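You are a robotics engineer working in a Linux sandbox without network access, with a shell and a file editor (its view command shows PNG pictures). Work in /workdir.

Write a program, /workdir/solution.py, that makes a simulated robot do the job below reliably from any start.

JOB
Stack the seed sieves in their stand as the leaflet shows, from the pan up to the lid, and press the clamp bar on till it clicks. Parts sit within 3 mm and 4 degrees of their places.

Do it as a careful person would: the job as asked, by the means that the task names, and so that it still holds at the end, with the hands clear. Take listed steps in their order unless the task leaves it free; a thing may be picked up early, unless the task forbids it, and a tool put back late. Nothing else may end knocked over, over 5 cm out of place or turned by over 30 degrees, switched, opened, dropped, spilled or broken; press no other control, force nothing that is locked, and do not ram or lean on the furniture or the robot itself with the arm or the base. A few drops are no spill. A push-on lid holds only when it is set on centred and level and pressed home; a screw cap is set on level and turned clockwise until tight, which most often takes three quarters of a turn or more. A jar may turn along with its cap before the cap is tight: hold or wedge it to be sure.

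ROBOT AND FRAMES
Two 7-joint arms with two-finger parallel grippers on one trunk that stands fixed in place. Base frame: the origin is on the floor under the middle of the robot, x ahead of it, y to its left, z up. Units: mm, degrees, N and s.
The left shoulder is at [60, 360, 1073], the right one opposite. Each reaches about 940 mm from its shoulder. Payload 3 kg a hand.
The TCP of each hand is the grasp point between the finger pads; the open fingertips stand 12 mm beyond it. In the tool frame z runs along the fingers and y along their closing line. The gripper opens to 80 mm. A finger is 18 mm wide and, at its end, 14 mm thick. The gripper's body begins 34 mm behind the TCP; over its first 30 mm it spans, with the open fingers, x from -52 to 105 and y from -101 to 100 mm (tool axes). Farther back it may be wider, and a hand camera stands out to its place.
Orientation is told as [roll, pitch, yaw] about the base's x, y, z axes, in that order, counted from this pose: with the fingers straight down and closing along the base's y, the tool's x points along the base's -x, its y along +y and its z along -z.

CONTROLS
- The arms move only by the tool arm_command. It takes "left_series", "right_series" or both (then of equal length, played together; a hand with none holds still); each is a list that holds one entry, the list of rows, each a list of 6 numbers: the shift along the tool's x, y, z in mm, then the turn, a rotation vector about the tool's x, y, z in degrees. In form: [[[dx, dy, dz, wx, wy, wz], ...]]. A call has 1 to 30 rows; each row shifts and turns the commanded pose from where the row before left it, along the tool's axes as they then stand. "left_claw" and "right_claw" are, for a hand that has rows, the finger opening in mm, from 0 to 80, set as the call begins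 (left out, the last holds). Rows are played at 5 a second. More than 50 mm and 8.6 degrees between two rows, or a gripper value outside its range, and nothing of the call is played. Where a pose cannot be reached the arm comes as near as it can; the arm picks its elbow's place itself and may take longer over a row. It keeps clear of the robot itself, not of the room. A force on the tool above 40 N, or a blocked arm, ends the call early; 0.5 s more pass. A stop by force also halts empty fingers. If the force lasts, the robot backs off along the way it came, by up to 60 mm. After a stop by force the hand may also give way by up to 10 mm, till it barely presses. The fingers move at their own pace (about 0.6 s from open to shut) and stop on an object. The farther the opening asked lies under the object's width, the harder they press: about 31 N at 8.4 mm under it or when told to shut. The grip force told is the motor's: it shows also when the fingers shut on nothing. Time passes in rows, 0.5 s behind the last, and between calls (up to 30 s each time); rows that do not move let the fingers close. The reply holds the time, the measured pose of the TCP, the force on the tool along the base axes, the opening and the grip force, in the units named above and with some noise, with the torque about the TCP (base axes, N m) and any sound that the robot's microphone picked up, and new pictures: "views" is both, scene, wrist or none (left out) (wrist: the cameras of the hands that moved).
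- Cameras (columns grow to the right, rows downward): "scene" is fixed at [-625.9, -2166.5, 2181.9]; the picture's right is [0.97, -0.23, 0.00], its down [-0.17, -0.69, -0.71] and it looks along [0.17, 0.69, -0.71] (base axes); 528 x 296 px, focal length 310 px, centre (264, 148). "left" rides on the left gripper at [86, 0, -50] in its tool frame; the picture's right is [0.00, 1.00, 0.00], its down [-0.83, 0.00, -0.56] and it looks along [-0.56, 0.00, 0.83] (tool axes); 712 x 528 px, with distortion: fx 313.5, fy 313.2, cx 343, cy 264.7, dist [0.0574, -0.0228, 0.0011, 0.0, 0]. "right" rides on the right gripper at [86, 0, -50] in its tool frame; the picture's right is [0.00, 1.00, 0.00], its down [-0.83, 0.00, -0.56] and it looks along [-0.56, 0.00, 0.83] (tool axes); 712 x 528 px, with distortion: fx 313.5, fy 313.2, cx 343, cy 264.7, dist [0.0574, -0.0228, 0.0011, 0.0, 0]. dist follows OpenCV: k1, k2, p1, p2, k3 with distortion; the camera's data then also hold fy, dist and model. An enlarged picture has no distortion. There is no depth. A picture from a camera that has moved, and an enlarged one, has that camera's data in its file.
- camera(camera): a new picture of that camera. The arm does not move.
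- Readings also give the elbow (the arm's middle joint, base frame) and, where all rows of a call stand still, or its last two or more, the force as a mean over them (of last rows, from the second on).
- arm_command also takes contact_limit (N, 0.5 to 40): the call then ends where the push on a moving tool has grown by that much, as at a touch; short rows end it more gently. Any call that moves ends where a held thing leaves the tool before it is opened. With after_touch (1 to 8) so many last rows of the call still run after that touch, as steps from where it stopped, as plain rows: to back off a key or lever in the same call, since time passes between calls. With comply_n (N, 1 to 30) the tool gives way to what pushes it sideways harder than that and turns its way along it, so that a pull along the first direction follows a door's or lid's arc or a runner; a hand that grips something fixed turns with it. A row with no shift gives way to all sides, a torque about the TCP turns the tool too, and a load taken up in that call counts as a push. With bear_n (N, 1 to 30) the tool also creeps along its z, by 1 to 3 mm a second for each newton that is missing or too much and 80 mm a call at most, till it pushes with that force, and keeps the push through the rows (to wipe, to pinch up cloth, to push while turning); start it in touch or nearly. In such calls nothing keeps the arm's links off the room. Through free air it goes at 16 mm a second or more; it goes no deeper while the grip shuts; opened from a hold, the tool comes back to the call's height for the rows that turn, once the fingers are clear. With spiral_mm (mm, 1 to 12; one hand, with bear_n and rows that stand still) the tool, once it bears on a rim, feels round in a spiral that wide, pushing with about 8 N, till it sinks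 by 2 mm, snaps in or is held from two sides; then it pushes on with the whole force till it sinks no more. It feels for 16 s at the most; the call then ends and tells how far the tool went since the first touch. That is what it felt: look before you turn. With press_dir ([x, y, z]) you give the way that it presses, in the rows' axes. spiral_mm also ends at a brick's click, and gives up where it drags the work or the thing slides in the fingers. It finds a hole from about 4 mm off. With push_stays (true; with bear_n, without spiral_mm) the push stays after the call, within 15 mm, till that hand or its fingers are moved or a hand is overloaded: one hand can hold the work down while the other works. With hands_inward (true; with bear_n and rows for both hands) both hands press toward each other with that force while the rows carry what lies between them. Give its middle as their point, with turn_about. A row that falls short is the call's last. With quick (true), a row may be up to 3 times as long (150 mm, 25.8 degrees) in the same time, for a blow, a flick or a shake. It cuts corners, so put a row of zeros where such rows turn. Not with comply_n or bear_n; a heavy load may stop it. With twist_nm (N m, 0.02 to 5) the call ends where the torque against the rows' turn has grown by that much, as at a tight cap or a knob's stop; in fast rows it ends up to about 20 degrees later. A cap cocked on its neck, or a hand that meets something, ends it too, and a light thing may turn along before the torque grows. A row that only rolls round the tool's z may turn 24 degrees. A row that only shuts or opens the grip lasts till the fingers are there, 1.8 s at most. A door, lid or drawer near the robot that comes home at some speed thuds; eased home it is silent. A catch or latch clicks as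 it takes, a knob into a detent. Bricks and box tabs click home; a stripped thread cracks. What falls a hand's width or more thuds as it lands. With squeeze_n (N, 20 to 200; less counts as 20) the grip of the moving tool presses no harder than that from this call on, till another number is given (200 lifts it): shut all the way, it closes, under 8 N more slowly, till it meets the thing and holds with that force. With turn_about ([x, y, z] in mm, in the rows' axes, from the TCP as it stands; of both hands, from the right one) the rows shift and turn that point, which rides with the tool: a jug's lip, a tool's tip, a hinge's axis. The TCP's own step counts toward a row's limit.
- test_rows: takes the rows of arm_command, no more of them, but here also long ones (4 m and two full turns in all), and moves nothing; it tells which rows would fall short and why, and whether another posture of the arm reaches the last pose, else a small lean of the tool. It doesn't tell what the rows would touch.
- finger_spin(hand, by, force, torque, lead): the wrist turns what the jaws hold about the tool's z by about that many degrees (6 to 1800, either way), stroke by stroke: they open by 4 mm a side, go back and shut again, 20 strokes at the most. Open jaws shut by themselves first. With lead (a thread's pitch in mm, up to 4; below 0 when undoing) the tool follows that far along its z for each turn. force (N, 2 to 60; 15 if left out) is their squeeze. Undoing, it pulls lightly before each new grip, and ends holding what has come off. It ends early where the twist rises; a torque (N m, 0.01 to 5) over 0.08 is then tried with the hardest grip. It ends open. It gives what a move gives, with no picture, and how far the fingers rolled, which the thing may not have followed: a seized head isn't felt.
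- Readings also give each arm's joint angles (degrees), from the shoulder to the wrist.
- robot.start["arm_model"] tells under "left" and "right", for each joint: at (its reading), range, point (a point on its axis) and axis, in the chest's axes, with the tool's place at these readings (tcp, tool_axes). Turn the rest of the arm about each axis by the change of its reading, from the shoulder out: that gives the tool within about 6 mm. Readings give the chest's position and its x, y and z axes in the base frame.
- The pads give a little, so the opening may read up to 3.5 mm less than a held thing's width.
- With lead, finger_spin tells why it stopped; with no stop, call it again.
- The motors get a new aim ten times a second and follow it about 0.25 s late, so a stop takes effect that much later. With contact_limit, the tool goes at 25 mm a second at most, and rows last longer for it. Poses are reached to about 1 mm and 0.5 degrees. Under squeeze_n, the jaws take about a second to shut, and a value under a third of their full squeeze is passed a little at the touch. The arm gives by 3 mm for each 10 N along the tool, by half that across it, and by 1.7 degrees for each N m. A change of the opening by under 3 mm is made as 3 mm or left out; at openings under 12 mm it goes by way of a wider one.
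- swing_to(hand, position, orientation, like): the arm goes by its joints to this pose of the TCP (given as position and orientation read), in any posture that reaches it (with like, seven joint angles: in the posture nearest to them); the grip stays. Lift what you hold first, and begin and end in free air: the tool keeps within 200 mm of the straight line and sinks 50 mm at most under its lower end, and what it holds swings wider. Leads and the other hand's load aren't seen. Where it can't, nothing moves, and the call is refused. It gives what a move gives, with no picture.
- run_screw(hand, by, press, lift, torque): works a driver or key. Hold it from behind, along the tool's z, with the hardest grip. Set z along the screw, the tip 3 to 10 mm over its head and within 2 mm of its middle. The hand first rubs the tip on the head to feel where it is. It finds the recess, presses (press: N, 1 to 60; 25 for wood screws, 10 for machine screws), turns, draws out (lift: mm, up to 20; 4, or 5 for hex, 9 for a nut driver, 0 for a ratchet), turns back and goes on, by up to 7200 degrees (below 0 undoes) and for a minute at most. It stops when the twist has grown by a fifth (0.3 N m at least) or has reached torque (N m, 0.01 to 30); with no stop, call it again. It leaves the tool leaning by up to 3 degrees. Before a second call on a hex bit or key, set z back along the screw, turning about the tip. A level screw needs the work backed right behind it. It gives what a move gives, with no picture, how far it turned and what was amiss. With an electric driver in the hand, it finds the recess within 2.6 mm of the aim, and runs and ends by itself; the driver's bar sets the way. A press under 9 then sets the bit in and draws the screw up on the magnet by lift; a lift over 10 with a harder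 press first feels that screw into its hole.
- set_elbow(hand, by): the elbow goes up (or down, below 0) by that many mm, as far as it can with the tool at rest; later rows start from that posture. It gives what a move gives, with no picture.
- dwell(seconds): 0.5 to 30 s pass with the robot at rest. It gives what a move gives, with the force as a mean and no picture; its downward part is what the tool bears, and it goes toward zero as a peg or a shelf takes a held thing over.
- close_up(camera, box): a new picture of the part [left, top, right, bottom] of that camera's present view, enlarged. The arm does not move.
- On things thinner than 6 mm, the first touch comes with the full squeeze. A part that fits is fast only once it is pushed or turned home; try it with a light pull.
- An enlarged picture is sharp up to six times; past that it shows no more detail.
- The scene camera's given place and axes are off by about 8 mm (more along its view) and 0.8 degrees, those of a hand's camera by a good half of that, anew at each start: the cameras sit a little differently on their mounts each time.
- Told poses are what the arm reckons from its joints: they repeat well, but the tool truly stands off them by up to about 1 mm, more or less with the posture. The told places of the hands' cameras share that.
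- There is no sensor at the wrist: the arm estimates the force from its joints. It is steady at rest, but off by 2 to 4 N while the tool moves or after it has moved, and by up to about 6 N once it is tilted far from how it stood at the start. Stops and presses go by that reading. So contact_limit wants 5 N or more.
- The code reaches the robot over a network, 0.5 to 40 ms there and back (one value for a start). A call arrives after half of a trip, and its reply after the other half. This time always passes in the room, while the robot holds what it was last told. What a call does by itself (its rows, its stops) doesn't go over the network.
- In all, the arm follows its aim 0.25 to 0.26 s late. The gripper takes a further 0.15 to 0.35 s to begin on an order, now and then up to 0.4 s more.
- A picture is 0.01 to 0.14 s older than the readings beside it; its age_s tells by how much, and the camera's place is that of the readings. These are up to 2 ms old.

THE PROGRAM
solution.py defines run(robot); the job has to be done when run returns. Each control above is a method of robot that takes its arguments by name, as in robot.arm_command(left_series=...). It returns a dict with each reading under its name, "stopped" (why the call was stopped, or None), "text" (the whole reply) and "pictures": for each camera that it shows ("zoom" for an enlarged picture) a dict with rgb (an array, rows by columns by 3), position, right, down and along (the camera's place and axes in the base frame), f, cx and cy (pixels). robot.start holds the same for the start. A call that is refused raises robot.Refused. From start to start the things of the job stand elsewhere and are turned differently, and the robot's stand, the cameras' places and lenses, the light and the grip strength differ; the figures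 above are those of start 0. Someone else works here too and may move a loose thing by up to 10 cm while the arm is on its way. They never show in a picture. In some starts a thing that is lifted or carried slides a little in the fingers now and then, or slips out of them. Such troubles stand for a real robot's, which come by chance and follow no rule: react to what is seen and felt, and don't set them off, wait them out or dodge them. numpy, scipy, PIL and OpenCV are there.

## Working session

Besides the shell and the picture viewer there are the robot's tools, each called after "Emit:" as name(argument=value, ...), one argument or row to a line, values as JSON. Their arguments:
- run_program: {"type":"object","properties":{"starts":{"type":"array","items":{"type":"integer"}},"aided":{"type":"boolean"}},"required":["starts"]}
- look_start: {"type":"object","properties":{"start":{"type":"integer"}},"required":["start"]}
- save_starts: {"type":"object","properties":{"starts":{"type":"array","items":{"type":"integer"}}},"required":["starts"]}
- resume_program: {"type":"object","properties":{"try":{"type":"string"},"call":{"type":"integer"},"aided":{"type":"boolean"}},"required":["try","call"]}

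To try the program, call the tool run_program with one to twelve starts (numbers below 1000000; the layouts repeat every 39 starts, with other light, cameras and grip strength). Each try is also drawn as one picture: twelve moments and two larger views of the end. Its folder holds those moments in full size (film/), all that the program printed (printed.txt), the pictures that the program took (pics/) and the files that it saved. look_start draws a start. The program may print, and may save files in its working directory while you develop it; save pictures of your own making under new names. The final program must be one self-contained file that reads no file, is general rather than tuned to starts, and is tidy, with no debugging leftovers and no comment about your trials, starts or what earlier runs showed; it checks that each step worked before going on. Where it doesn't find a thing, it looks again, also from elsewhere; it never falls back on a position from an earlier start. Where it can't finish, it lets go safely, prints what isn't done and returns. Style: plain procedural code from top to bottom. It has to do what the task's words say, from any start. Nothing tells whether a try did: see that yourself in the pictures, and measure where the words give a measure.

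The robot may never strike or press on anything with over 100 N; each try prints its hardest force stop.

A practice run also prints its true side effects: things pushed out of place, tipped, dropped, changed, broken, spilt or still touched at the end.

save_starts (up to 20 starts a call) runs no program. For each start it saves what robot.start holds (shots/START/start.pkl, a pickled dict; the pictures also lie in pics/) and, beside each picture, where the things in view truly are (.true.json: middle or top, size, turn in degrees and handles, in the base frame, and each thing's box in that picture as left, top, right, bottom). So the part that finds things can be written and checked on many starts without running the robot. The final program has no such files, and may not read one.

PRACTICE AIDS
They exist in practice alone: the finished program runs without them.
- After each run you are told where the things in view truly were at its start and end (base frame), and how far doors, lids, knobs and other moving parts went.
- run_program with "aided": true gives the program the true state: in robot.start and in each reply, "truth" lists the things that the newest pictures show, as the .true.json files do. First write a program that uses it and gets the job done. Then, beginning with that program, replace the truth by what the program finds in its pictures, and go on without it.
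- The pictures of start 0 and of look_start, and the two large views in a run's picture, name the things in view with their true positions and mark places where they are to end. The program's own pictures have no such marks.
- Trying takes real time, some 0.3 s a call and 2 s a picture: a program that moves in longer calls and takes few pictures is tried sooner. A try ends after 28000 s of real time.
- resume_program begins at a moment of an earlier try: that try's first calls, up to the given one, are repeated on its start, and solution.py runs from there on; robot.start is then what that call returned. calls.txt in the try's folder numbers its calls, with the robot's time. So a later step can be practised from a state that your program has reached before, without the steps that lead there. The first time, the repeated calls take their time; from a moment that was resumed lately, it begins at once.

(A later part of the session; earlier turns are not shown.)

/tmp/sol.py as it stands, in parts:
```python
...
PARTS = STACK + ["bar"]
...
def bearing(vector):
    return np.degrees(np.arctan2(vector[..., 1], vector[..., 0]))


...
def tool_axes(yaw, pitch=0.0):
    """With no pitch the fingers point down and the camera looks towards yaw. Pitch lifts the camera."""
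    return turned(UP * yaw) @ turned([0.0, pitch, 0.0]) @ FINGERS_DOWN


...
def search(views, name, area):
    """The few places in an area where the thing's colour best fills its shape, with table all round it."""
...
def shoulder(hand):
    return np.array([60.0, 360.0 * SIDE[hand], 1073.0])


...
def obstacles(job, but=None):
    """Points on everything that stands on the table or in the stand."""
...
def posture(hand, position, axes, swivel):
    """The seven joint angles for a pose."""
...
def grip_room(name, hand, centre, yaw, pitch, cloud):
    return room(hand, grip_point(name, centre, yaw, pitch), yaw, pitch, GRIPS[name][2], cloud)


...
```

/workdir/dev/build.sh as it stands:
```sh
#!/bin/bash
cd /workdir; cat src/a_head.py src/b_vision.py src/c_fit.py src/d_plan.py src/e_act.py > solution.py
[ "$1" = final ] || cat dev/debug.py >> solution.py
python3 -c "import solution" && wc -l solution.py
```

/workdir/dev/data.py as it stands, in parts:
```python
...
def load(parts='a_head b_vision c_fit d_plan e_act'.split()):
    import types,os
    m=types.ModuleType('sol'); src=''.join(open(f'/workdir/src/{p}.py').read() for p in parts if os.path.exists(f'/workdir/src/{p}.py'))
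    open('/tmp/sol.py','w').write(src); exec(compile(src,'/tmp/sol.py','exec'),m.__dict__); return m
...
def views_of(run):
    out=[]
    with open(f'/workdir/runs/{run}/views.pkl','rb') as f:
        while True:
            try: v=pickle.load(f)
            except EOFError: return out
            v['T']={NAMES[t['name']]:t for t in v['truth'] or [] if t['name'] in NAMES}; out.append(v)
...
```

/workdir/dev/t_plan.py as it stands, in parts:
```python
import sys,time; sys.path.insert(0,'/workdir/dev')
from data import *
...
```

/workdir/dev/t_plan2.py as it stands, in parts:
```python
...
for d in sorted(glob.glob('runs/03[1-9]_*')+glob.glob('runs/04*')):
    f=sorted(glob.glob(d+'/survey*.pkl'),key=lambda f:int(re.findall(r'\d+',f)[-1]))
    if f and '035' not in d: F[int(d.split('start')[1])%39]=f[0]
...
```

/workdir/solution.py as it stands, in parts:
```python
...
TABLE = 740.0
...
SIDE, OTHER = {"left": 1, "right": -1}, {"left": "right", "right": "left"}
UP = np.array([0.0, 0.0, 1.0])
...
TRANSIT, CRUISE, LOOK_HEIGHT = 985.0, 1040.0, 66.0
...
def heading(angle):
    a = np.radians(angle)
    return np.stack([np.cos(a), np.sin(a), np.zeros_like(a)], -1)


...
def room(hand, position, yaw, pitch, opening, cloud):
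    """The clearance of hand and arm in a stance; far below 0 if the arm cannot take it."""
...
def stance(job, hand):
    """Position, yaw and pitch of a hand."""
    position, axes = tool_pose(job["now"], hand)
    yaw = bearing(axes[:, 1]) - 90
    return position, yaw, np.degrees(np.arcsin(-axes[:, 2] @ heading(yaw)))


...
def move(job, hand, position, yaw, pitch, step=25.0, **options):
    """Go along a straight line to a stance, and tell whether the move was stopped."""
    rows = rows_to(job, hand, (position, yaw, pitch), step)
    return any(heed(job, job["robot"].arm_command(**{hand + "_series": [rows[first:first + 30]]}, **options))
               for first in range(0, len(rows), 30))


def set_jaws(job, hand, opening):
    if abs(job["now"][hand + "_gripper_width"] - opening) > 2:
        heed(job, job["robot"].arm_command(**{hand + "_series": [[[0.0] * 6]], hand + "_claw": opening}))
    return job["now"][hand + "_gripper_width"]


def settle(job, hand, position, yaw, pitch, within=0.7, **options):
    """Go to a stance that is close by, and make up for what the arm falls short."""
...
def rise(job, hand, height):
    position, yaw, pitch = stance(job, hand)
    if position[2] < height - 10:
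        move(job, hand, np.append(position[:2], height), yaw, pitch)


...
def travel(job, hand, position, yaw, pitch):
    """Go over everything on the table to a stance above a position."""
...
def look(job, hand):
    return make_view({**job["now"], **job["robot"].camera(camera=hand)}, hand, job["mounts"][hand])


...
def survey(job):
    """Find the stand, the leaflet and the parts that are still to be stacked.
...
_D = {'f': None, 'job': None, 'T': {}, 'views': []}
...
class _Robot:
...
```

```bash
cd /workdir; python3 - <<'E'
import glob,re,pickle,sys
sys.path.insert(0,'dev')
from data import *
S=load(); np.set_printoptions(precision=0,suppress=True,linewidth=200)
seen=set()
for d in sorted(glob.glob('runs/03[1-9]_*')):
    try: L=open(d+'/log.txt').read().split('\n')
    except OSError: continue
    plan=None
    for i,l in enumerate(L):
        if ' PLAN ' in l: plan=l
        if 'claw=0.00' in l and plan and 'spot=' in plan:
            g=lambda k: np.array(re.search(k+r'=\[(.*?)\]',plan)[1].split(),float)
            v=lambda k: float(re.search(k+r'=([-\d.]+)',plan)[1])
            hand=re.search(r'hand=(\w+)',plan)[1]
            if abs(v('pitch'))<12: continue
            out=[]
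            for pos,yaw in ((g('point'),v('yaw')),(g('spot')+[0,0,27],v('put'))):
                for z in (1040,767):
                    out.append(np.array(S.posture(hand,np.append(pos[:2],z),S.tool_axes(yaw,v('pitch')),0.))[3:])
            nxt=[x for x in L[i:i+4] if 'REFUSED' in x or 'swing' in x]
            print(int(d.split('start')[1])%39,plan.split()[2],hand[0],v('pitch'),v('yaw'),v('put'),g('point')[:2],g('spot')[:2],*out,'REF' if nxt and 'REFUSED' in nxt[0] else re.search(r'J \(.*?\)',nxt[0])[0] if nxt else '')
E
```

```text
1 yellow l 25.0 156.0 136.0 [850.  22.] [ 300. -150.] [  52.    0.   51. -181.] [  46.    1.   31. -181.] [ 135.  -20.   26. -142.] [ 132.  -38.   -4. -124.] J (65 -5 1 137 -21 26 -141)
2 red l 15.0 164.0 164.0 [844. 106.] [330.   0.] [  53.   -1.   63. -178.] [  55.   -1.   39. -177.] [ 148.  -14.   41. -131.] [ 149.  -34.    1. -112.] J (55 -21 1 149 -14 42 -131)
2 bar l 30.0 178.24 178.24 [ 278. -113.] [360.  60.] [134. -39.  48. -84.] [129. -74.  28. -46.] [ 157.  -39.   35. -104.] [ 144. -110.   21.  -31.] J (22 -44 40 164 4 34 -127)
3 yellow l 20.0 160.0 160.0 [850.  57.] [750.  60.] [  50.   -0.   58. -179.] [  48.   -1.   37. -179.] [  90.   -2.   42. -175.] [  89.   -4.   17. -173.] J (22 27 2 92 -3 41 -174)
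3 bar r 20.0 18.88 18.88 [ 480. -128.] [480.   0.] [118.   3.  80.   8.] [125.   4.  45.   6.] [102.   7.  83.  17.] [109.   9.  52.  14.] J (38 25 -2 86 7 88 16)
4 yellow r 20.0 280.0 280.0 [788. -37.] [360.  60.] [43. 20. 81. 96.] [50. 24. 57. 88.] [137.  23.  40. 115.] [134.  59.  12.  81.] J (49 -9 2 138 24 40 114)
5 yellow r 25.0 200.0 200.0 [870. -94.] [330. 120.] [  57.    1.   49. -182.] [  51.    2.   29. -183.] [ 134.  -30.   35. -115.] [129. -69.  14. -77.] J (62 -5 2 135 -30 36 -114)
7 yellow r 15.0 200.0 160.0 [827. -51.] [ 300. -150.] [  51.   -1.   64. -178.] [  53.   -1.   40. -177.] [ 165.  -17.   55. -104.] [162. -81.  11. -46.] J (18 -52 32 165 14 55 -127)
8 yellow r 20.0 192.0 172.0 [ 879. -176.] [420.  60.] [  54.   -0.   56. -179.] [  53.   -0.   34. -179.] [ 128.  -24.   46. -103.] [126. -55.  20. -72.] J (47 -2 7 129 -25 46 -102)
9 bar r 20.0 169.72 169.72 [ 459. -218.] [360. -90.] [ 156.  -18.   35. -135.] [149. -78.   5. -81.] [ 155.  -24.   45. -107.] [150. -81.  14. -53.] J (20 -42 37 160 9 46 -124)
10 blue r 30.0 252.0 252.0 [826. -35.] [600. -90.] [ 56.  28.  59. 116.] [ 51.  36.  42. 104.] [124.  38.  37. 104.] [117.  74.  21.  66.] J (25 3 -2 126 39 38 102)
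10 orange l 35.0 176.0 176.0 [872.  84.] [ 600. -120.] [  67.  -16.   35. -154.] [  56.  -27.   18. -143.] [ 102.  -40.   35. -111.] [ 95. -68.  21. -82.] J (43 20 2 104 -42 35 -109)
11 yellow r 30.0 200.0 160.0 [863. -49.] [300. -30.] [  60.   -1.   41. -178.] [  52.   -2.   23. -178.] [150. -37.  56. -74.] [146. -77.  30. -29.] J (65 -23 1 150 -36 57 -73)
12 blue l 15.0 160.0 160.0 [834.  52.] [ 300. -120.] [  46.   -1.   66. -178.] [  48.   -1.   43. -178.] [ 132.  -16.   43. -124.] [131. -43.  12. -97.] J (59 -5 7 133 -15 43 -123)
12 lid l 15.0 52.0 52.0 [ 262. -245.] [720.  30.] [108.  16.  52. 111.] [109.  31.  25.  95.] [62. 15. 81. 72.] [69. 18. 56. 65.] J (24 38 -1 67 15 79 71)
13 red r 30.0 196.0 196.0 [859. -31.] [660.   0.] [  58.   -5.   42. -170.] [  49.   -8.   24. -167.] [ 111.  -18.   24. -150.] [ 107.  -13.   -3. -153.] J (32 15 -1 114 -19 23 -149)
14 yellow r 15.0 204.0 204.0 [821. -49.] [390. 120.] [  55.    1.   62. -182.] [  56.    1.   39. -182.] [ 124.  -12.   41. -139.] [ 124.  -35.   11. -117.] J (52 2 5 125 -13 42 -138)
16 blue l 20.0 160.0 160.0 [846.  78.] [780. 120.] [  57.    0.   55. -180.] [  56.    0.   33. -180.] [  88.    1.   43. -182.] [  87.    2.   18. -183.] J (18 28 1 91 0 41 -182)
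19 yellow l 15.0 160.0 160.0 [848.  94.] [300. -30.] [  47.    0.   66. -182.] [  49.    1.   42. -182.] [ 147.  -15.   41. -129.] [ 147.  -35.    2. -110.] J (60 -19 2 148 -15 41 -128)
20 yellow r 15.0 204.0 204.0 [809.  -9.] [330. -60.] [  51.   -0.   64. -179.] [  53.   -0.   41. -179.] [ 157.  -10.   40. -148.] [ 157.  -40.   -7. -121.] J (51 -31 0 158 -10 40 -147)
21 red r 35.0 204.0 204.0 [863. -47.] [300.  30.] [  67.    3.   32. -185.] [  56.    6.   14. -188.] [ 155.  -48.   26. -105.] [ 139. -123.   23.  -26.] J (60 -24 1 156 -48 27 -104)
22 red l 15.0 160.0 160.0 [829.  64.] [390. 120.] [  53.   -0.   63. -179.] [  55.   -0.   40. -179.] [ 157.   -7.   38. -158.] [ 157.  -29.  -11. -138.] 
22 red l 15.0 160.0 140.0 [835.  61.] [330. 120.] [  48.   -0.   65. -179.] [  50.   -0.   42. -179.] [ 165.   -1.   40. -178.] [ 166.  -10.  -22. -170.] J (12 -47 32 164 32 48 -202)
23 yellow r 15.0 156.0 196.0 [834. -99.] [ 330. -240.] [  47.  -11.   71. -132.] [  51.  -14.   47. -127.] [ 174.   -3.   49. -170.] [ 153. -160.    5.  -17.] J (5 -64 24 174 25 54 -189)
23 yellow r 15.0 160.0 160.0 [834. -98.] [330. 120.] [  48.  -10.   69. -136.] [  52.  -14.   46. -131.] [122. -18.  56. -85.] [124. -36.  26. -66.] J (61 2 5 122 -18 56 -84)
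24 orange l 15.0 48.0 48.0 [663. -10.] [330.  90.] [76. 15. 75. 71.] [81. 19. 50. 64.] [151.  18.  58.  77.] [152.  57.  17.  40.] J (36 -27 2 151 19 58 76)
25 bar r 15.0 18.67 18.67 [572. -86.] [450. -30.] [99.  2. 79.  8.] [106.   3.  49.   7.] [116.   5.  74.  18.] [123.   8.  40.  14.] J (35 13 1 104 5 77 16)
27 red l 15.0 84.0 64.0 [791.  27.] [ 510. -120.] [ 32.  15.  85. 104.] [46. 17. 57. 97.] [100.  17.  58.  99.] [103.  28.  31.  86.] J (43 18 0 101 17 58 98)
30 yellow l 20.0 156.0 156.0 [845.  36.] [330. -60.] [  47.    1.   59. -182.] [  45.    1.   38. -182.] [ 143.  -20.   35. -130.] [ 141.  -47.    3. -104.] J (58 -14 2 144 -20 36 -129)
31 yellow r 20.0 192.0 172.0 [864. -93.] [300. -60.] [  49.   -3.   59. -172.] [  47.   -4.   37. -171.] [157. -24.  48. -99.] [152. -82.  16. -45.] J (21 -40 39 158 9 46 -123)
33 blue l 25.0 160.0 160.0 [854.  60.] [ 390. -150.] [  59.   -0.   48. -179.] [  54.   -1.   28. -179.] [ 124.  -28.   35. -121.] [119. -58.  13. -91.] 
33 blue l 15.0 160.0 160.0 [830.  63.] [ 390. -150.] [  52.   -0.   63. -179.] [  55.   -0.   40. -179.] [ 118.  -13.   44. -132.] [ 118.  -34.   15. -112.] J (55 6 4 119 -14 44 -132)
34 yellow r 50.0 232.0 192.0 [889. -75.] [390.   0.] [ 62.  50.  35. 111.] [ 43.  58.  27. 102.] [150. -83.  28. -72.] [ 138. -128.   40.  -15.] REF
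36 blue l 15.0 176.0 176.0 [800.  58.] [ 510. -150.] [  65.   -6.   59. -158.] [  67.   -8.   35. -155.] [ 100.  -14.   51. -125.] [ 101.  -26.   25. -112.] J (49 18 3 102 -16 50 -124)
37 red l 25.0 156.0 156.0 [847.  20.] [ 300. -150.] [  53.    0.   51. -181.] [  47.    1.   31. -181.] [ 131.  -30.   36. -115.] [126. -67.  14. -79.] J (61 -3 7 133 -29 36 -114)
38 orange r -30.0 32.0 32.0 [862. -39.] [630. 180.] [ 58.   8.  43. -15.] [ 48.  12.  25. -20.] [ 89. -12.  31.  20.] [ 84. -23.   9.  32.] J (43 28 1 94 -13 29 22)
38 lid r 35.0 180.0 180.0 [ 896. -236.] [630. 180.] [  73.  -10.   30. -164.] [  63.  -20.   12. -155.] [  82.  -37.   44. -111.] [ 76. -55.  29. -89.] J (47 34 0 83 -37 44 -110)
17 yellow l 25.0 156.0 176.0 [849.  20.] [780. 120.] [  52.    0.   51. -181.] [  46.    1.   31. -181.] [  92.  -11.   36. -158.] [  89.  -24.   13. -144.] J (20 26 -1 95 -10 35 -158)
36 blue l 15.0 176.0 176.0 [800.  58.] [ 510. -150.] [  65.   -6.   59. -159.] [  67.   -8.   35. -155.] [ 100.  -14.   51. -125.] [ 101.  -26.   25. -112.] J (49 18 3 101 -15 51 -124)
25 bar r 15.0 18.59 18.59 [572. -86.] [420. -30.] [99.  2. 79.  8.] [106.   3.  49.   7.] [121.   6.  73.  20.] [128.   9.  38.  15.] J (38 9 0 109 5 76 18)
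12 blue l 15.0 160.0 160.0 [834.  52.] [ 300. -120.] [  46.   -0.   66. -178.] [  48.   -1.   43. -178.] [ 132.  -16.   43. -124.] [131. -43.  12. -97.] J (58 -5 8 132 -15 43 -124)
12 lid l 15.0 52.0 52.0 [ 262. -245.] [300.  30.] [108.  16.  52. 111.] [109.  31.  25.  95.] [149.  18.  53.  90.] [149.  59.  15.  52.] J (48 -23 1 149 19 53 89)
38 orange r -30.0 32.0 32.0 [862. -37.] [630. 180.] [ 57.   8.  43. -15.] [ 48.  12.  26. -20.] [ 89. -12.  31.  20.] [ 84. -23.   9.  32.] J (44 29 0 93 -13 29 22)
38 lid r 35.0 180.0 180.0 [ 896. -233.] [630. 180.] [  73.  -10.   30. -164.] [  64.  -20.   12. -154.] [  82.  -37.   44. -111.] [ 76. -55.  29. -89.] J (36 36 -1 82 -32 37 -123)
12 blue l 15.0 160.0 160.0 [834.  51.] [720.  30.] [  46.   -1.   66. -178.] [  48.   -1.   43. -178.] [  89.   -2.   49. -172.] [  90.   -4.   23. -170.] J (28 26 -1 90 -2 48 -172)
12 lid l 15.0 52.0 52.0 [ 262. -245.] [720.  30.] [108.  16.  52. 111.] [109.  31.  25.  95.] [62. 15. 81. 72.] [69. 18. 56. 65.] J (23 38 0 68 15 79 71)
38 orange r -30.0 32.0 32.0 [862. -39.] [630. 180.] [ 57.   8.  43. -15.] [ 48.  12.  25. -20.] [ 89. -12.  31.  20.] [ 84. -23.   9.  32.] J (44 29 0 92 -13 30 22)
38 lid r 35.0 180.0 180.0 [ 895. -234.] [630.   0.] [  73.  -10.   30. -164.] [  64.  -20.   12. -154.] [ 115.  -42.   28. -114.] [107. -75.  16. -80.] J (33 13 0 115 -42 28 -113)
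12 blue l 15.0 160.0 160.0 [834.  51.] [ 300. -120.] [  45.   -1.   66. -178.] [  48.   -1.   43. -178.] [ 132.  -16.   43. -124.] [131. -43.  12. -97.] J (57 -5 9 132 -15 43 -124)
12 lid l 15.0 52.0 52.0 [ 262. -246.] [720.  30.] [108.  16.  52. 111.] [109.  31.  25.  95.] [62. 15. 81. 72.] [69. 18. 56. 65.] J (23 38 0 67 14 79 72)
38 orange r -25.0 32.0 32.0 [863. -36.] [630.   0.] [ 46.   6.  54. -13.] [ 37.   7.  36. -15.] [114.  -0.  27.   0.] [112.   1.  -2.  -1.] J (32 12 0 117 0 26 1)
38 lid r 35.0 180.0 180.0 [ 895. -233.] [630. 180.] [  73.  -10.   30. -164.] [  64.  -20.   12. -154.] [  82.  -37.   44. -111.] [ 76. -55.  29. -89.] J (46 34 1 82 -38 45 -110)
25 bar r 15.0 18.57 18.57 [572. -86.] [450.   0.] [99.  2. 79.  8.] [106.   3.  49.   7.] [112.   6.  75.  20.] [119.   9.  42.  16.] J (37 16 2 99 5 79 19)
12 blue l 15.0 160.0 160.0 [834.  52.] [ 300. -120.] [  46.   -1.   66. -178.] [  48.   -1.   43. -178.] [ 132.  -16.   43. -124.] [131. -43.  12. -97.] J (59 -5 7 132 -15 43 -124)
12 lid l 15.0 52.0 52.0 [ 263. -245.] [720.  30.] [108.  16.  52. 111.] [109.  31.  25.  95.] [62. 15. 81. 72.] [69. 18. 56. 65.] J (24 38 -1 67 15 79 71)
38 orange r -25.0 32.0 32.0 [862. -36.] [630.   0.] [ 46.   6.  54. -13.] [ 38.   7.  36. -16.] [114.  -0.  27.   0.] [112.   1.  -2.  -1.] J (32 11 0 118 0 26 1)
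38 lid r 35.0 180.0 180.0 [ 895. -233.] [630. 180.] [  73.  -10.   30. -164.] [  64.  -20.   12. -154.] [  82.  -37.   44. -111.] [ 76. -55.  29. -89.] J (47 34 0 82 -37 44 -110)
11 yellow r 30.0 200.0 200.0 [863. -50.] [ 810. -150.] [  60.   -1.   41. -178.] [  52.   -1.   22. -178.] [  92.    5.   29. -188.] [  87.    6.    5. -190.] J (12 28 3 95 2 28 -187)
12 blue l 15.0 160.0 140.0 [832.  51.] [ 420. -270.] [  47.   -1.   66. -178.] [  49.   -1.   42. -178.] [  92.   -7.   49. -155.] [  93.  -13.   23. -148.] J (59 24 3 94 -9 48 -153)
12 lid l 15.0 52.0 72.0 [ 262. -245.] [750. -30.] [108.  16.  52. 111.] [109.  31.  25.  95.] [39. 15. 84. 96.] [50. 18. 58. 89.] J (27 38 0 68 16 72 94)
38 orange r -30.0 32.0 12.0 [862. -37.] [660.   0.] [ 57.   8.  43. -15.] [ 48.  12.  25. -20.] [110. -22.  26.  37.] [107. -23.   1.  40.] J (32 15 0 113 -24 26 39)
38 lid r 35.0 180.0 180.0 [ 895. -234.] [660. 120.] [  73.  -10.   30. -164.] [  64.  -20.   12. -154.] [  90.  -37.   39. -114.] [ 83. -59.  24. -90.] J (41 30 1 90 -37 39 -114)
1 yellow l 25.0 156.0 156.0 [849.  23.] [510. 120.] [  53.    1.   51. -181.] [  47.    1.   31. -181.] [ 147.   -4.   21. -172.] [ 143.  -28.  -18. -152.] J (28 -15 0 149 -5 21 -172)
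3 yellow l 20.0 160.0 160.0 [848.  57.] [750.  30.] [  51.   -0.   58. -179.] [  49.   -1.   36. -179.] [  86.   -3.   44. -172.] [  85.   -6.   19. -169.] J (24 29 3 89 -5 42 -171)
5 yellow r 25.0 200.0 200.0 [870. -92.] [420. -90.] [  56.    1.   49. -182.] [  51.    2.   29. -183.] [ 156.  -16.   24. -149.] [ 139. -116.    7.  -57.] J (37 -26 1 158 -18 25 -148)
10 blue r 30.0 252.0 252.0 [826. -35.] [600. -90.] [ 56.  28.  59. 116.] [ 51.  36.  42. 104.] [124.  38.  37. 104.] [117.  74.  21.  66.] J (24 3 -2 125 39 38 102)
10 orange l 50.0 140.0 120.0 [875.  92.] [540. 120.] [ 74.  47.  22. 121.] [ 61.  37.   7. 129.] [142.  83.  26.  73.] [130. 128.  37.  20.] 
14 yellow r 25.0 200.0 200.0 [869. -87.] [750. -90.] [  56.    1.   49. -182.] [  50.    1.   29. -182.] [  98.   -1.   33. -178.] [  96.   -3.    7. -176.] J (19 23 3 101 -3 32 -176)
20 yellow r 15.0 204.0 184.0 [809.  -9.] [ 690. -180.] [  51.   -0.   64. -179.] [  53.   -0.   40. -179.] [ 110.   -5.   42. -164.] [ 111.  -13.   12. -156.] J (19 12 -2 112 -4 41 -164)
21 red r 35.0 204.0 224.0 [864. -48.] [ 690. -150.] [  66.    3.   32. -185.] [  55.    6.   14. -188.] [119.  39.  23. 122.] [111.  70.  10.  91.] REF
21 red r 35.0 204.0 244.0 [864. -48.] [ 720. -120.] [  66.    3.   33. -185.] [  55.    6.   15. -188.] [105.  42.  39. 103.] [98. 70. 25. 73.] REF
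21 red r 50.0 228.0 228.0 [870. -52.] [750. -90.] [ 69.  49.  28. 115.] [ 53.  58.  19. 106.] [104.  67.  20.  97.] [ 90. 108.  22.  53.] J (18 21 4 106 71 20 91)
25 bar r 15.0 18.74 18.74 [573. -86.] [450. -30.] [99.  2. 79.  8.] [106.   3.  49.   7.] [116.   5.  74.  18.] [123.   8.  40.  14.] J (36 13 1 104 4 77 16)
31 yellow r 25.0 200.0 160.0 [863. -96.] [630. -90.] [  61.    1.   47. -182.] [  56.    2.   27. -183.] [ 117.  -29.   41. -112.] [113. -58.  19. -82.] J (30 8 0 118 -30 40 -111)
34 yellow r 50.0 232.0 192.0 [888. -76.] [420.  60.] [ 62.  50.  35. 111.] [ 44.  59.  27. 101.] [138. -80.  30. -73.] [ 127. -121.   37.  -23.] REF
```

```bash
cd /workdir; cat > dev/t_feas.py <<'E'
import sys; sys.path.insert(0,'/workdir/dev')
from t_plan import *
import re
def first(d):
    return pickle.load(open(sorted(glob.glob(d+'/survey*.pkl'),key=lambda f:int(re.findall(r'\d+',f)[-1]))[0],'rb'))
for d,n in [a.split(':') for a in sys.argv[1:]]:
    job=first(glob.glob(f'runs/*_start{d}')[-1]); job['front']=90
    for k in S.PARTS[:S.PARTS.index(n)]: job['seated'].append(k); job['places'].pop(k)
    cloud=S.obstacles(job,n); c=job['places'][n]['centre']
    print(d,n,c,{k:(p['centre'][:2].round().tolist(),p['yaw']) for k,p in job['places'].items() if k!=n})
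    for hand in S.SIDE:
        b=S.bearing(c-S.shoulder(hand)); print(hand,'dist',np.hypot(*(c-S.shoulder(hand))[:2]).round(),'bearing',b.round())
        for pitch in sorted(S.PITCHES):
            r=[S.grip_room(n,hand,c,y,pitch,cloud) for y in np.arange(0,360,4.)]
            s=''.join('.' if x<-50 else '-' if x<1 else '1' if x<4 else '4' if x<8 else '8' if x<13 else '#' for x in r)
            if set(s)-{'.'}: print(f'{pitch:4.0f}',s)
E
python3 dev/t_feas.py 400:orange 424:yellow 411:red
```

```text
400 orange [887.  83. 740.] {'leaflet': ([615.0, -312.0], np.float64(1.5)), 'red': ([766.0, 90.0], None), 'lid': ([413.0, 142.0], None), 'bar': ([455.0, -78.0], np.float64(173.93880865236605)), 'stand': ([621.0, 11.0], np.float64(4.855694625462746))}
left dist 872.0 bearing -18.0
 -30 --..-........................................................................488#81---..--
 -25 --..............................................................................4441------
  25 ......................................1--------...........................................
  30 .......................................-----------........................................
  35 .......................................--48888841---......................................
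  40 .............................48884.....14--4884441---.....................................
  45 .............................4888884..884-1111141----.....................................
  50 ............................4444488#4..1--------------....................................
  55 ............................4114148888..-.......------....................................
right dist 939.0 bearing 28.0
424 yellow [897. -62. 740.] {'leaflet': ([612.0, -324.0], np.float64(178.5)), 'orange': ([718.0, 9.0], None), 'red': ([700.0, 102.0], None), 'lid': ([584.0, 123.0], None), 'bar': ([402.0, -138.0], np.float64(10.506344796139672)), 'stand': ([572.0, -69.0], np.float64(87.8138858548826))}
left dist 937.0 bearing -27.0
right dist 888.0 bearing 20.0
 -30 ..------..................................................................................
  30 ...............................................------.....................................
  35 ...........................................---------......................................
  40 ..........................................----------......................................
  45 .........................................------------......-..............................
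  50 ........................................-------------....-1-..............................
  55 ........................................------------...---1--.............................
411 red [877. -43. 740.] {'leaflet': ([537.0, -339.0], np.float64(169.5)), 'lid': ([495.0, 151.0], None), 'bar': ([454.0, -5.0], np.float64(92.93539224935245)), 'stand': ([576.0, -20.0], np.float64(47.24068696321248))}
left dist 911.0 bearing -26.0
right dist 877.0 bearing 21.0
 -30 --1148##88881-..........................................................................--
 -25 ..--11----................................................................................
  25 ...............................................--11---....................................
  30 ...........................................----114441.....................................
  35 .........................................-----11114#......................................
  40 ........................................----1441---1.......41-............................
  45 .......................................----481-----444...88#8-............................
  50 .......................................---484--------..4####8--...........................
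  55 .......................................--18881------..-888888--...........................
```

```bash
cd /workdir; cat dev/exp_tip.py | head -40; grep -n "^10 L" -A9 dev/layouts.txt;  grep -n "^0 L" -A9 dev/layouts.txt
```

```text
def _true(name):
    return np.array(_D['T'][name]['centre'], float)
def _flip(job, name, lean, height, spot):
    pl = job['places'].pop(name); cloud = obstacles(job); c = pl['centre']
    best = None
    for hand, yaw in product(SIDE, np.arange(0, 360, 10.)):
        f = room(hand, c + UP * 23, yaw, -30., 72., cloud)
        for y2 in [-110. * SIDE[hand]]:
            g = 14 if f > 3 and spot[1] * SIDE[hand] > 0 else -100
            m = min(f, g) - abs(wrap(y2 - yaw)) / 60 - abs(posture(hand, np.array([*spot, TABLE + height]), tool_axes(y2, lean), 0)[4]) / 30 if g > -5 else -999
            if best is None or m > best[0]: best = (m, hand, yaw, y2, f, g)
    _log('plan', name, best); _, hand, yaw, y2, *_ = best
    if best[0] < -900: return np.eye(3)
    reach_down(job, hand, c + UP * (22 if name == 'lid' else 23), yaw, -30., 72.)
    w = set_jaws(job, hand, 0.); rise(job, hand, CRUISE)
    swing(job, hand, np.array([*spot, CRUISE]), y2, 50.)
    p = np.array([*spot, 900.]); move(job, hand, p, y2, 50.)
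    n = int((lean - 50) / 6) + 1
    heed(job, job['robot'].arm_command(**{hand + '_series': [[[0, 0, 0, 0, (lean - 50) / n, 0]] * n]}))
    at, ax = tool_pose(job['now'], hand); d = (np.array([*spot, TABLE + height]) - at) @ ax / 8
    heed(job, job['robot'].arm_command(**{hand + '_series': [[[*d, 0, 0, 0]] * 8]}, contact_limit=9.))
    set_jaws(job, hand, 80.)
    heed(job, job['robot'].arm_command(**{hand + '_series': [[[*(-d), 0, 0, 0]] * 8 + [[0, 0, 0, 0, -(lean - 50) / n, 0]] * n]}))
    look(job, hand); t = _D['T'][name]; _log('now', name, t)
    job['places'][name] = {'centre': np.append(t['centre'][:2], TABLE), 'yaw': None}
    return turned(t['tilt'] * heading(y2 + 90))
def _exp(robot):
    job = {"robot": robot, "now": robot.start, "hand": "left", "held": None, "seated": [], "front": 90.,
           "places": {}, "surveyed": False, "mounts": {hand: np.zeros(6) for hand in SIDE}, "sights": []}
    for hand in SIDE: rise(job, hand, CRUISE + 60)
    survey(job); poses = {}
    for name, *n in FLIPS:
        axes = _flip(job, name, *n)
        poses[name] = axes; print(name, _D['T'][name], axes[:, 2].round(2))
    places = dict(job['places']); survey(job); job['places'] = places
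    _pk.dump(poses, open('poses.pkl', 'wb'))
    for name, *n in FLIPS:
        c = np.append(_true(name)[:2], TABLE); done = []
        for take in sorted(takes(job, name, {'centre': c, 'yaw': None}, obstacles(job, name), 6, (0.,)), key=lambda t: -t[0]):
109:10 L [666.6, 207.8, 1075.3] R [425.9, -231.1, 1007.9] chest [0.2, -0.1, 1073.1]
110-     sieve stand [621.0, 11.0, 832.0] [160.0, 96.0, 183.0] -175.0 0 [740.0, 923.0]
111-     seed pan [699.0, -99.0, 753.0] [59.0, 59.0, 27.0] 7.0 0 [740.0, 767.0]
112-     blue sieve [830.0, -23.0, 753.0] [59.0, 59.0, 27.0] -57.0 0 [740.0, 767.0]
113-     green sieve [480.0, 39.0, 753.0] [59.0, 59.0, 27.0] -66.0 0 [740.0, 767.0]
114-     yellow sieve [810.0, -126.0, 753.0] [59.0, 59.0, 27.0] -3.0 0 [740.0, 767.0]
115-     orange sieve [886.0, 82.0, 753.0] [59.0, 59.0, 27.0] -109.0 0 [740.0, 767.0]
116-     red sieve [766.0, 89.0, 753.0] [59.0, 59.0, 27.0] -140.0 0 [740.0, 767.0]
117-     sieve lid [415.0, 141.0, 753.0] [58.0, 58.0, 26.0] -25.0 0 [740.0, 766.0]
118-     clamp bar [455.0, -78.0, 746.0] [148.0, 22.0, 12.0] 174.0 0 [740.0, 752.0]
1:0 L [663.2, 213.4, 1015.9] R [521.1, -266.7, 1097.4] chest [0.1, 0.0, 1073.1]
2-     sieve stand [797.0, -87.0, 832.0] [160.0, 96.0, 183.0] -12.0 0 [740.0, 923.0]
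3-     seed pan [725.0, -237.0, 753.0] [59.0, 59.0, 27.0] -8.0 0 [740.0, 767.0]
4-     blue sieve [614.0, 112.0, 753.0] [59.0, 59.0, 27.0] -47.0 0 [740.0, 767.0]
5-     green sieve [727.0, 34.0, 753.0] [59.0, 59.0, 27.0] -103.0 0 [740.0, 767.0]
6-     yellow sieve [642.0, 202.0, 753.0] [59.0, 59.0, 27.0] -9.0 0 [740.0, 767.0]
7-     orange sieve [633.0, 7.0, 753.0] [59.0, 59.0, 27.0] 81.0 0 [740.0, 767.0]
8-     red sieve [630.0, -142.0, 753.0] [59.0, 59.0, 27.0] 138.0 0 [740.0, 767.0]
9-     sieve lid [678.0, -348.0, 753.0] [58.0, 58.0, 26.0] 83.0 0 [740.0, 766.0]
10-     clamp bar [844.0, -258.0, 746.0] [148.0, 22.0, 12.0] 99.0 0 [740.0, 752.0]
```

```bash
cd /workdir; cat > dev/exp_short.py <<'E'

def _exp(robot):
    job = {"robot": robot, "now": robot.start, "hand": "left", "held": None, "seated": [], "front": 90., "clicked": False, "moves": [],
           "places": {}, "surveyed": False, "mounts": {hand: np.zeros(6) for hand in SIDE}, "sights": []}
    for hand in SIDE: rise(job, hand, CRUISE + 60)
    survey(job); hand, name = 'left', 'yellow'
    for pitch, height in ((50., 24.), (35., 24.), (50., 27.5), (35., 27.5)):
        first = True
        for short in (8, 11, 13, 15, 17, 19):
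            c = np.append(_D['T'][name]['centre'][:2], TABLE)
            if first:
                yaw = max(np.arange(100., 220., 5.), key=lambda y: min(10, room(hand, c + UP * height + heading(y) * short, y, pitch, 72., obstacles(job, name))) - abs(y - 140) / 100)
                travel(job, hand, c, yaw, pitch); set_jaws(job, hand, 72.); move(job, hand, c + UP * 70 + heading(yaw) * short, yaw, pitch); first = False
            p = c + UP * height + heading(yaw) * short
            move(job, hand, p, yaw, pitch, step=8.); settle(job, hand, p, yaw, pitch, within=0.5)
            at = stance(job, hand)[0]; w = set_jaws(job, hand, 0.)
            move(job, hand, p + UP * 10, yaw, pitch, step=5.); look(job, hand); up = np.array(_D['T'][name]['centre']); tilt = _D['T'][name]['tilt']; move(job, hand, p, yaw, pitch, step=5.)
            set_jaws(job, hand, 72.); look(job, hand); d = np.array(_D['T'][name]['centre'][:2]) - c[:2]
            print(pitch, height, short, 'yaw', yaw, 'real short', round((at - c) @ heading(yaw), 1), 'z', round(at[2] - TABLE, 1), 'w', w, 'lifted', up[2] - 753, tilt, 'moved', round(-d @ heading(yaw)[:2], 1))
            job['places'][name]['centre'][:2] = c[:2] + d
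            if np.linalg.norm(d) > 6: break
def run(robot):
    _D['f'] = open('log.txt', 'w'); _exp(_Robot(robot))
E
dev/build.sh; cat dev/exp_short.py >> solution.py
```

```text
1471 solution.py
```

Emit:
run_program(
  starts=[0],
  aided=true,
)

```text
start 0: the program ran to its end; ended at 256 s after 242 calls; force stops 0; side effects: none; picture: runs/040_start0/film.png
truly, at the start (base frame, mm): sieve stand middle [797.0, -87.0, 832.0], turned -12.0 degrees; seed pan middle [725.0, -237.0, 753.0], turned -8.0 degrees; blue sieve middle [614.0, 112.0, 753.0], turned -47.0 degrees; green sieve middle [727.0, 34.0, 753.0], turned -103.0 degrees; yellow sieve middle [642.0, 202.0, 753.0], turned -9.0 degrees; orange sieve middle [633.0, 7.0, 753.0], turned 81.0 degrees; red sieve middle [630.0, -142.0, 753.0], turned 138.0 degrees; sieve lid middle [678.0, -348.0, 753.0], turned 83.0 degrees; clamp bar middle [844.0, -258.0, 746.0], turned 99.0 degrees
truly, at the end (base frame, mm): sieve stand middle [797.0, -87.0, 832.0], turned -12.0 degrees; seed pan middle [725.0, -237.0, 753.0], turned -8.0 degrees; blue sieve middle [614.0, 112.0, 753.0], turned -47.0 degrees; green sieve middle [727.0, 34.0, 753.0], turned -103.0 degrees; yellow sieve middle [641.0, 193.0, 754.0], turned -5.0 degrees; orange sieve middle [633.0, 7.0, 753.0], turned 81.0 degrees; red sieve middle [630.0, -142.0, 753.0], turned 138.0 degrees; sieve lid middle [678.0, -348.0, 753.0], turned 83.0 degrees; clamp bar middle [844.0, -258.0, 746.0], turned 99.0 degrees
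50.0 24.0 8 yaw 140.0 real short 8.2 z 23.5 w 57.0 lifted 11.0 0 moved 0.0
50.0 24.0 11 yaw 140.0 real short 10.9 z 24.0 w 57.0 lifted 10.0 0 moved 0.6
50.0 24.0 13 yaw 140.0 real short 12.8 z 24.1 w 56.8 lifted 10.0 0 moved -0.8
50.0 24.0 15 yaw 140.0 real short 15.1 z 23.9 w 56.6 lifted 11.0 1 moved 0.0
50.0 24.0 17 yaw 140.0 real short 16.8 z 24.2 w 56.6 lifted 11.0 0 moved -0.8
50.0 24.0 19 yaw 140.0 real short 18.8 z 23.8 w 56.3 lifted 9.0 0 moved -0.9
35.0 24.0 8 yaw 140.0 real short 8.0 z 23.8 w 57.3 lifted 10.0 0 moved 0.0
35.0 24.0 11 yaw 140.0 real short 10.8 z 23.8 w 57.0 lifted 11.0 0 moved 0.6
35.0 24.0 13 yaw 140.0 real short 13.0 z 24.6 w 56.8 lifted 9.0 0 moved 0.0
35.0 24.0 15 yaw 140.0 real short 15.2 z 24.2 w 56.6 lifted 10.0 0 moved 0.0
35.0 24.0 17 yaw 140.0 real short 17.3 z 23.7 w 56.5 lifted 10.0 0 moved 0.8
35.0 24.0 19 yaw 140.0 real short 18.8 z 24.1 w 55.8 lifted 10.0 1 moved 0.8
50.0 27.5 8 yaw 140.0 real short 8.2 z 27.8 w 57.0 lifted 9.0 0 moved 0.0
50.0 27.5 11 yaw 140.0 real short 10.7 z 27.6 w 56.6 lifted 10.0 1 moved 2.1
50.0 27.5 13 yaw 140.0 real short 13.3 z 27.7 w 56.6 lifted 9.0 0 moved 0.6
50.0 27.5 15 yaw 140.0 real short 14.9 z 27.2 w 56.5 lifted 11.0 0 moved 0.6
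50.0 27.5 17 yaw 140.0 real short 17.2 z 27.2 w 56.5 lifted 12.0 0 moved -0.8
50.0 27.5 19 yaw 140.0 real short 19.0 z 27.6 w 56.5 lifted 10.0 0 moved 0.0
35.0 27.5 8 yaw 140.0 real short 7.8 z 27.2 w 56.8 lifted 10.0 0 moved -0.6
35.0 27.5 11 yaw 140.0 real short 10.7 z 27.6 w 56.8 lifted 10.0 1 moved 1.3
35.0 27.5 13 yaw 140.0 real short 12.8 z 27.7 w 56.8 lifted 10.0 1 moved 0.6
35.0 27.5 15 yaw 140.0 real short 15.4 z 27.7 w 56.5 lifted 10.0 1 moved 1.4
35.0 27.5 17 yaw 140.0 real short 16.8 z 27.9 w 56.5 lifted 11.0 0 moved 0.0
35.0 27.5 19 yaw 140.0 real short 18.7 z 27.2 w 56.3 lifted 10.0 0 moved -0.6
```

```bash
cd /workdir; sed -n 132,142p runs/039_start400/calls.txt | cut -c1-220; ls runs/039_start400/pics | sed -n 1,200p | tr '\n' ' ' | cut -c1-1500; cat dev/data.py
```

```text
132 363.2 s arm_command
133 364.0 s arm_command
134 365.5 s arm_command
135 365.5 s camera
136 367.4 s arm_command
137 368.8 s arm_command
138 371.5 s arm_command
139 374.3 s swing_to
140 375.4 s arm_command
141 375.4 s camera
142 378.4 s swing_to
000_left.json 000_left.png 000_right.json 000_right.png 000_scene.json 000_scene.png 006_left.json 006_left.png 008_left.json 008_left.png 011_left.json 011_left.png 015_right.json 015_right.png 017_right.json 017_right.png 020_right.json 020_right.png 027_right.json 027_right.png 030_right.json 030_right.png 037_right.json 037_right.png 040_right.json 040_right.png 048_right.json 048_right.png 057_right.json 057_right.png 061_right.json 061_right.png 078_right.json 078_right.png 081_right.json 081_right.png 087_right.json 087_right.png 089_right.json 089_right.png 095_right.json 095_right.png 101_right.json 101_right.png 105_right.json 105_right.png 111_right.json 111_right.png 113_right.json 113_right.png 122_right.json 122_right.png 128_right.json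 128_right.png 131_right.json 131_right.png 137_right.json 137_right.png 139_right.json 139_right.png 141_right.json 141_right.png 147_right.json 147_right.png 155_left.json 155_left.png 161_left.json 161_left.png 166_left.json 166_left.png 172_left.json 172_left.png 174_left.json 174_left.png 176_left.json 176_left.png 181_right.json 181_right.png 183_right.json 183_right.png 185_right.json 185_right.png 188_right.json 188_right.png 190_right.json 190_right.png 192_right.json 192_right.png 195_left.json 195_left.png 197_left.json 197_left.png 199_left.json 199_left.png 202_left.json 202_left.png 204_left.json 204_left.png 206_left.json 206_left.png 209_right.json 209_right.png 211_right.json 211_right.png 213_right.json 213_right
import pickle,glob,sys,numpy as np,cv2,importlib.util
from scipy.spatial.transform import Rotation as Rot
NAMES={'seed pan':'pan','sieve lid':'lid','clamp bar':'bar','sieve stand':'stand','leaflet':'leaflet',**{c+' sieve':c for c in 'blue green yellow orange red'.split()}}
def load(parts='a_head b_vision c_fit d_plan e_act'.split()):
    import types,os
    m=types.ModuleType('sol'); src=''.join(open(f'/workdir/src/{p}.py').read() for p in parts if os.path.exists(f'/workdir/src/{p}.py'))
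    open('/tmp/sol.py','w').write(src); exec(compile(src,'/tmp/sol.py','exec'),m.__dict__); return m
def reading(l,w=80):
    h=l['hand']; p,R=l['pose']
    return {'pictures':{h:l['pic']},h+'_position':p,h+'_orientation':Rot.from_matrix(R@np.diag([-1.,1,-1])).as_euler('xyz',degrees=True),h+'_gripper_width':w}
def truth(L):
    T={}
    for l in L:
        for t in l['truth'] or []:
            if t['name'] in NAMES: T.setdefault(NAMES[t['name']],t)
    return T
SURVEYS=sorted(glob.glob('/workdir/runs/009_start*/log.pkl'))
def overlay(S,view,name,centre,axes,size=300,im=None,crop=True):
    eye=(S.camera_pose(view)[0]-centre)@axes; E=S.outline(name,eye,axes[2,2]>.95)
    px,n,off,st,seen=S.find_edges(view,E,centre,axes,3)
    c=(px.min(0)+px.max(0))/2; r=(px.max(0)-px.min(0)).max()*.62+4; s=size/2/r
    rgb=view['picture']['rgb'][...,::-1].astype('f'); 
    M=np.array([[s,0,size/2-s*c[0]],[0,s,size/2-s*c[1]]]); im=cv2.warpAffine(rgb,M,(size,size),flags=cv2.INTER_CUBIC)
    im=(255*np.clip(im/max(np.percentile(im,97),1),0,1)**.7).astype('u1')
    for p,o,t,f in zip(px,off,st,seen):
        q=(p-c)*s+size/2
        if np.abs(q).max()<1e4: cv2.circle(im,(int(q[0]*16),int(q[1]*16)),16,(128,128,128) if not f else (0,255,0) if t>.5 and abs(o)<1.5 else (0,0,255),-1,cv2.LINE_AA,4)
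    return im
def sheet(tiles,cols,f='view/m.png'):
    tiles=list(tiles)
    while len(tiles)%cols: tiles.append(np.zeros_like(tiles[0]))
    cv2.imwrite(f,np.vstack([np.hstack(tiles[i:i+cols]) for i in range(0,len(tiles),cols)]))
from layouts import things
def layout(s):
    T={NAMES[k]:t for k,t in things(s).items() if k in NAMES}
    for f in glob.glob('runs/00[789]_start*/log.pkl'):
        if int(f.split('start')[1].split('/')[0])%39==s:
            for k,t in truth(pickle.load(open(f,'rb'))).items(): T.setdefault(k,t)
    return T
def views_of(run):
    out=[]
    with open(f'/workdir/runs/{run}/views.pkl','rb') as f:
        while True:
            try: v=pickle.load(f)
            except EOFError: return out
            v['T']={NAMES[t['name']]:t for t in v['truth'] or [] if t['name'] in NAMES}; out.append(v)
def view_of(S,v,mount=None):
    h=v['hand']; r=dict(v['reading']); pic=dict(r['pictures'][h]); pic['rgb']=cv2.imdecode(pic['rgb'],1); r['pictures']={h:pic}
    return S.make_view(r,h,v['mount'].copy() if mount is None else mount)
```

```bash
cd /workdir; python3 - <<'E'
import sys; sys.path.insert(0,'dev')
from data import *
V={v['n']:v for v in views_of('039_start400')}
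ims=[cv2.imdecode(V[n]['reading']['pictures'][V[n]['hand']]['rgb'],1)[...,::-1] for n in (131,135)]
cv2.imwrite('view/m.png',np.hstack(ims))
E
```

```text
(no output)
```

View /workdir/view/m.png

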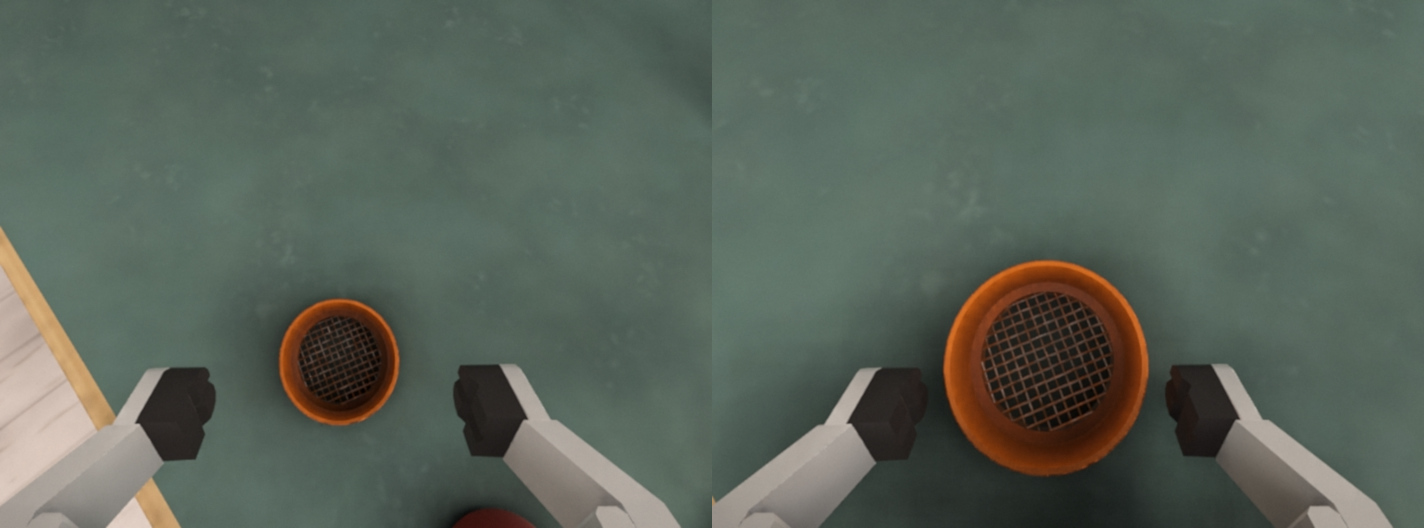

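```bash
cd /workdir; cat > dev/exp_short2.py <<'E'

def _exp(robot):
    job = {"robot": robot, "now": robot.start, "hand": "left", "held": None, "seated": [], "front": 90., "clicked": False, "moves": [],
           "places": {}, "surveyed": False, "mounts": {hand: np.zeros(6) for hand in SIDE}, "sights": []}
    hand, name = 'left', 'orange'; _D['job'] = job
    job['now'] = robot.dwell(seconds=0.5); look(job, hand); _, yaw, pitch = stance(job, hand)
    for height, short in TRIALS:
        c = np.append(_D['T'][name]['centre'][:2], TABLE)
        p = c + UP * height + heading(yaw) * short
        if short: move(job, hand, p, yaw, pitch, step=8.); settle(job, hand, p, yaw, pitch, within=0.7)
        at = stance(job, hand)[0]; w = set_jaws(job, hand, 0.); f = job['now']['left_grasp_force']
        set_jaws(job, hand, 72.); look(job, hand); d = np.array(_D['T'][name]['centre'][:2]) - c[:2]
        print(height, short, 'real short', round((at - c) @ heading(yaw), 1), 'side', round((at - c) @ heading(yaw + 90), 1), 'z', round(at[2] - TABLE, 1), 'w', w, f, 'moved', round(-d @ heading(yaw)[:2], 1))
        if np.linalg.norm(d) > 6: break
def run(robot):
    _D['f'] = open('log.txt', 'w'); _exp(_Robot(robot))
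E
dev/build.sh; cat dev/exp_short2.py >> solution.py; echo "TRIALS=[(0,0),(27.5,14),(27.5,15),(27.5,16),(27.5,17),(27.5,18)]" >> solution.py
```

```text
1471 solution.py
```

Emit:
resume_program(
  try="039_start400",
  call=135,
  aided=true,
)

```text
start 400: the program ran to its end; ended at 370 s after 5 calls; force stops 0; side effects: none; picture: runs/041_start400/film.png
truly, at the start (base frame, mm): sieve stand middle [621.0, 11.0, 832.0], turned -175.0 degrees; seed pan middle [699.0, -99.0, 753.0], turned 7.0 degrees; blue sieve middle [830.0, -23.0, 753.0], turned -57.0 degrees; green sieve middle [480.0, 39.0, 753.0], turned -66.0 degrees; yellow sieve middle [810.0, -126.0, 753.0], turned -3.0 degrees; orange sieve middle [886.0, 82.0, 753.0], turned -109.0 degrees; red sieve middle [766.0, 89.0, 753.0], turned -140.0 degrees; sieve lid middle [415.0, 141.0, 753.0], turned -25.0 degrees; clamp bar middle [455.0, -78.0, 746.0], turned 174.0 degrees; leaflet middle [615.0, -313.0, 873.0], turned -179.0 degrees
truly, at the end (base frame, mm): sieve stand middle [621.0, 11.0, 832.0], turned -175.0 degrees; seed pan middle [621.0, 11.0, 767.0], turned 9.0 degrees; blue sieve middle [621.0, 11.0, 788.0], turned -175.0 degrees; green sieve middle [622.0, 11.0, 809.0], turned -176.0 degrees; yellow sieve middle [621.0, 10.0, 830.0], turned -175.0 degrees; orange sieve middle [923.0, 52.0, 753.0], turned -26.0 degrees; red sieve middle [766.0, 89.0, 753.0], turned -140.0 degrees; sieve lid middle [415.0, 141.0, 753.0], turned -25.0 degrees; clamp bar middle [455.0, -78.0, 746.0], turned 174.0 degrees
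0 0 real short 15.2 side -0.2 z 28.1 w 0.0 33.8 moved 47.6
```

```bash
cd /workdir; dev/build.sh; cat dev/exp_short2.py >> solution.py; echo "TRIALS=[(24,12),(24,14),(24,15),(24,16),(27.5,11),(27.5,12),(27.5,13),(24,17),(24,18),(24,19),(24,20),(24,21)]" >> solution.py
```

```text
1471 solution.py
```

Emit:
resume_program(
  try="039_start400",
  call=135,
  aided=true,
)

```text
start 400: the program ran to its end; ended at 419 s after 62 calls; force stops 0; side effects: none; picture: runs/042_start400/film.png
truly, at the start (base frame, mm): sieve stand middle [621.0, 11.0, 832.0], turned -175.0 degrees; seed pan middle [699.0, -99.0, 753.0], turned 7.0 degrees; blue sieve middle [830.0, -23.0, 753.0], turned -57.0 degrees; green sieve middle [480.0, 39.0, 753.0], turned -66.0 degrees; yellow sieve middle [810.0, -126.0, 753.0], turned -3.0 degrees; orange sieve middle [886.0, 82.0, 753.0], turned -109.0 degrees; red sieve middle [766.0, 89.0, 753.0], turned -140.0 degrees; sieve lid middle [415.0, 141.0, 753.0], turned -25.0 degrees; clamp bar middle [455.0, -78.0, 746.0], turned 174.0 degrees; leaflet middle [615.0, -313.0, 873.0], turned -179.0 degrees
truly, at the end (base frame, mm): sieve stand middle [621.0, 11.0, 832.0], turned -175.0 degrees; seed pan middle [621.0, 11.0, 767.0], turned 9.0 degrees; blue sieve middle [621.0, 11.0, 788.0], turned -175.0 degrees; green sieve middle [622.0, 11.0, 809.0], turned -176.0 degrees; yellow sieve middle [621.0, 10.0, 830.0], turned -175.0 degrees; orange sieve middle [886.0, 82.0, 754.0], turned -110.0 degrees; red sieve middle [766.0, 89.0, 753.0], turned -140.0 degrees; sieve lid middle [415.0, 141.0, 753.0], turned -25.0 degrees; clamp bar middle [455.0, -78.0, 746.0], turned 174.0 degrees
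24 12 real short 11.8 side -0.1 z 24.3 w 57.4 43.8 moved 0.0
24 14 real short 13.9 side -0.3 z 23.9 w 56.6 43.8 moved 0.8
24 15 real short 15.6 side 0.2 z 23.8 w 56.3 43.8 moved 0.0
24 16 real short 15.6 side -0.7 z 23.5 w 56.3 43.4 moved 0.8
27.5 11 real short 10.8 side 0.4 z 27.6 w 57.1 44.6 moved -0.8
27.5 12 real short 12.1 side -0.3 z 27.6 w 57.1 44.0 moved -0.8
27.5 13 real short 12.6 side 0.1 z 27.2 w 57.1 43.8 moved 0.0
24 17 real short 17.1 side 0.2 z 24.2 w 55.4 43.4 moved 0.0
24 18 real short 18.2 side -0.4 z 24.2 w 55.2 43.3 moved 0.0
24 19 real short 18.7 side -0.1 z 24.0 w 55.2 43.0 moved 0.0
24 20 real short 20.2 side -0.1 z 24.1 w 54.6 43.6 moved 0.0
24 21 real short 21.3 side -0.4 z 23.6 w 54.3 43.5 moved 0.0
```

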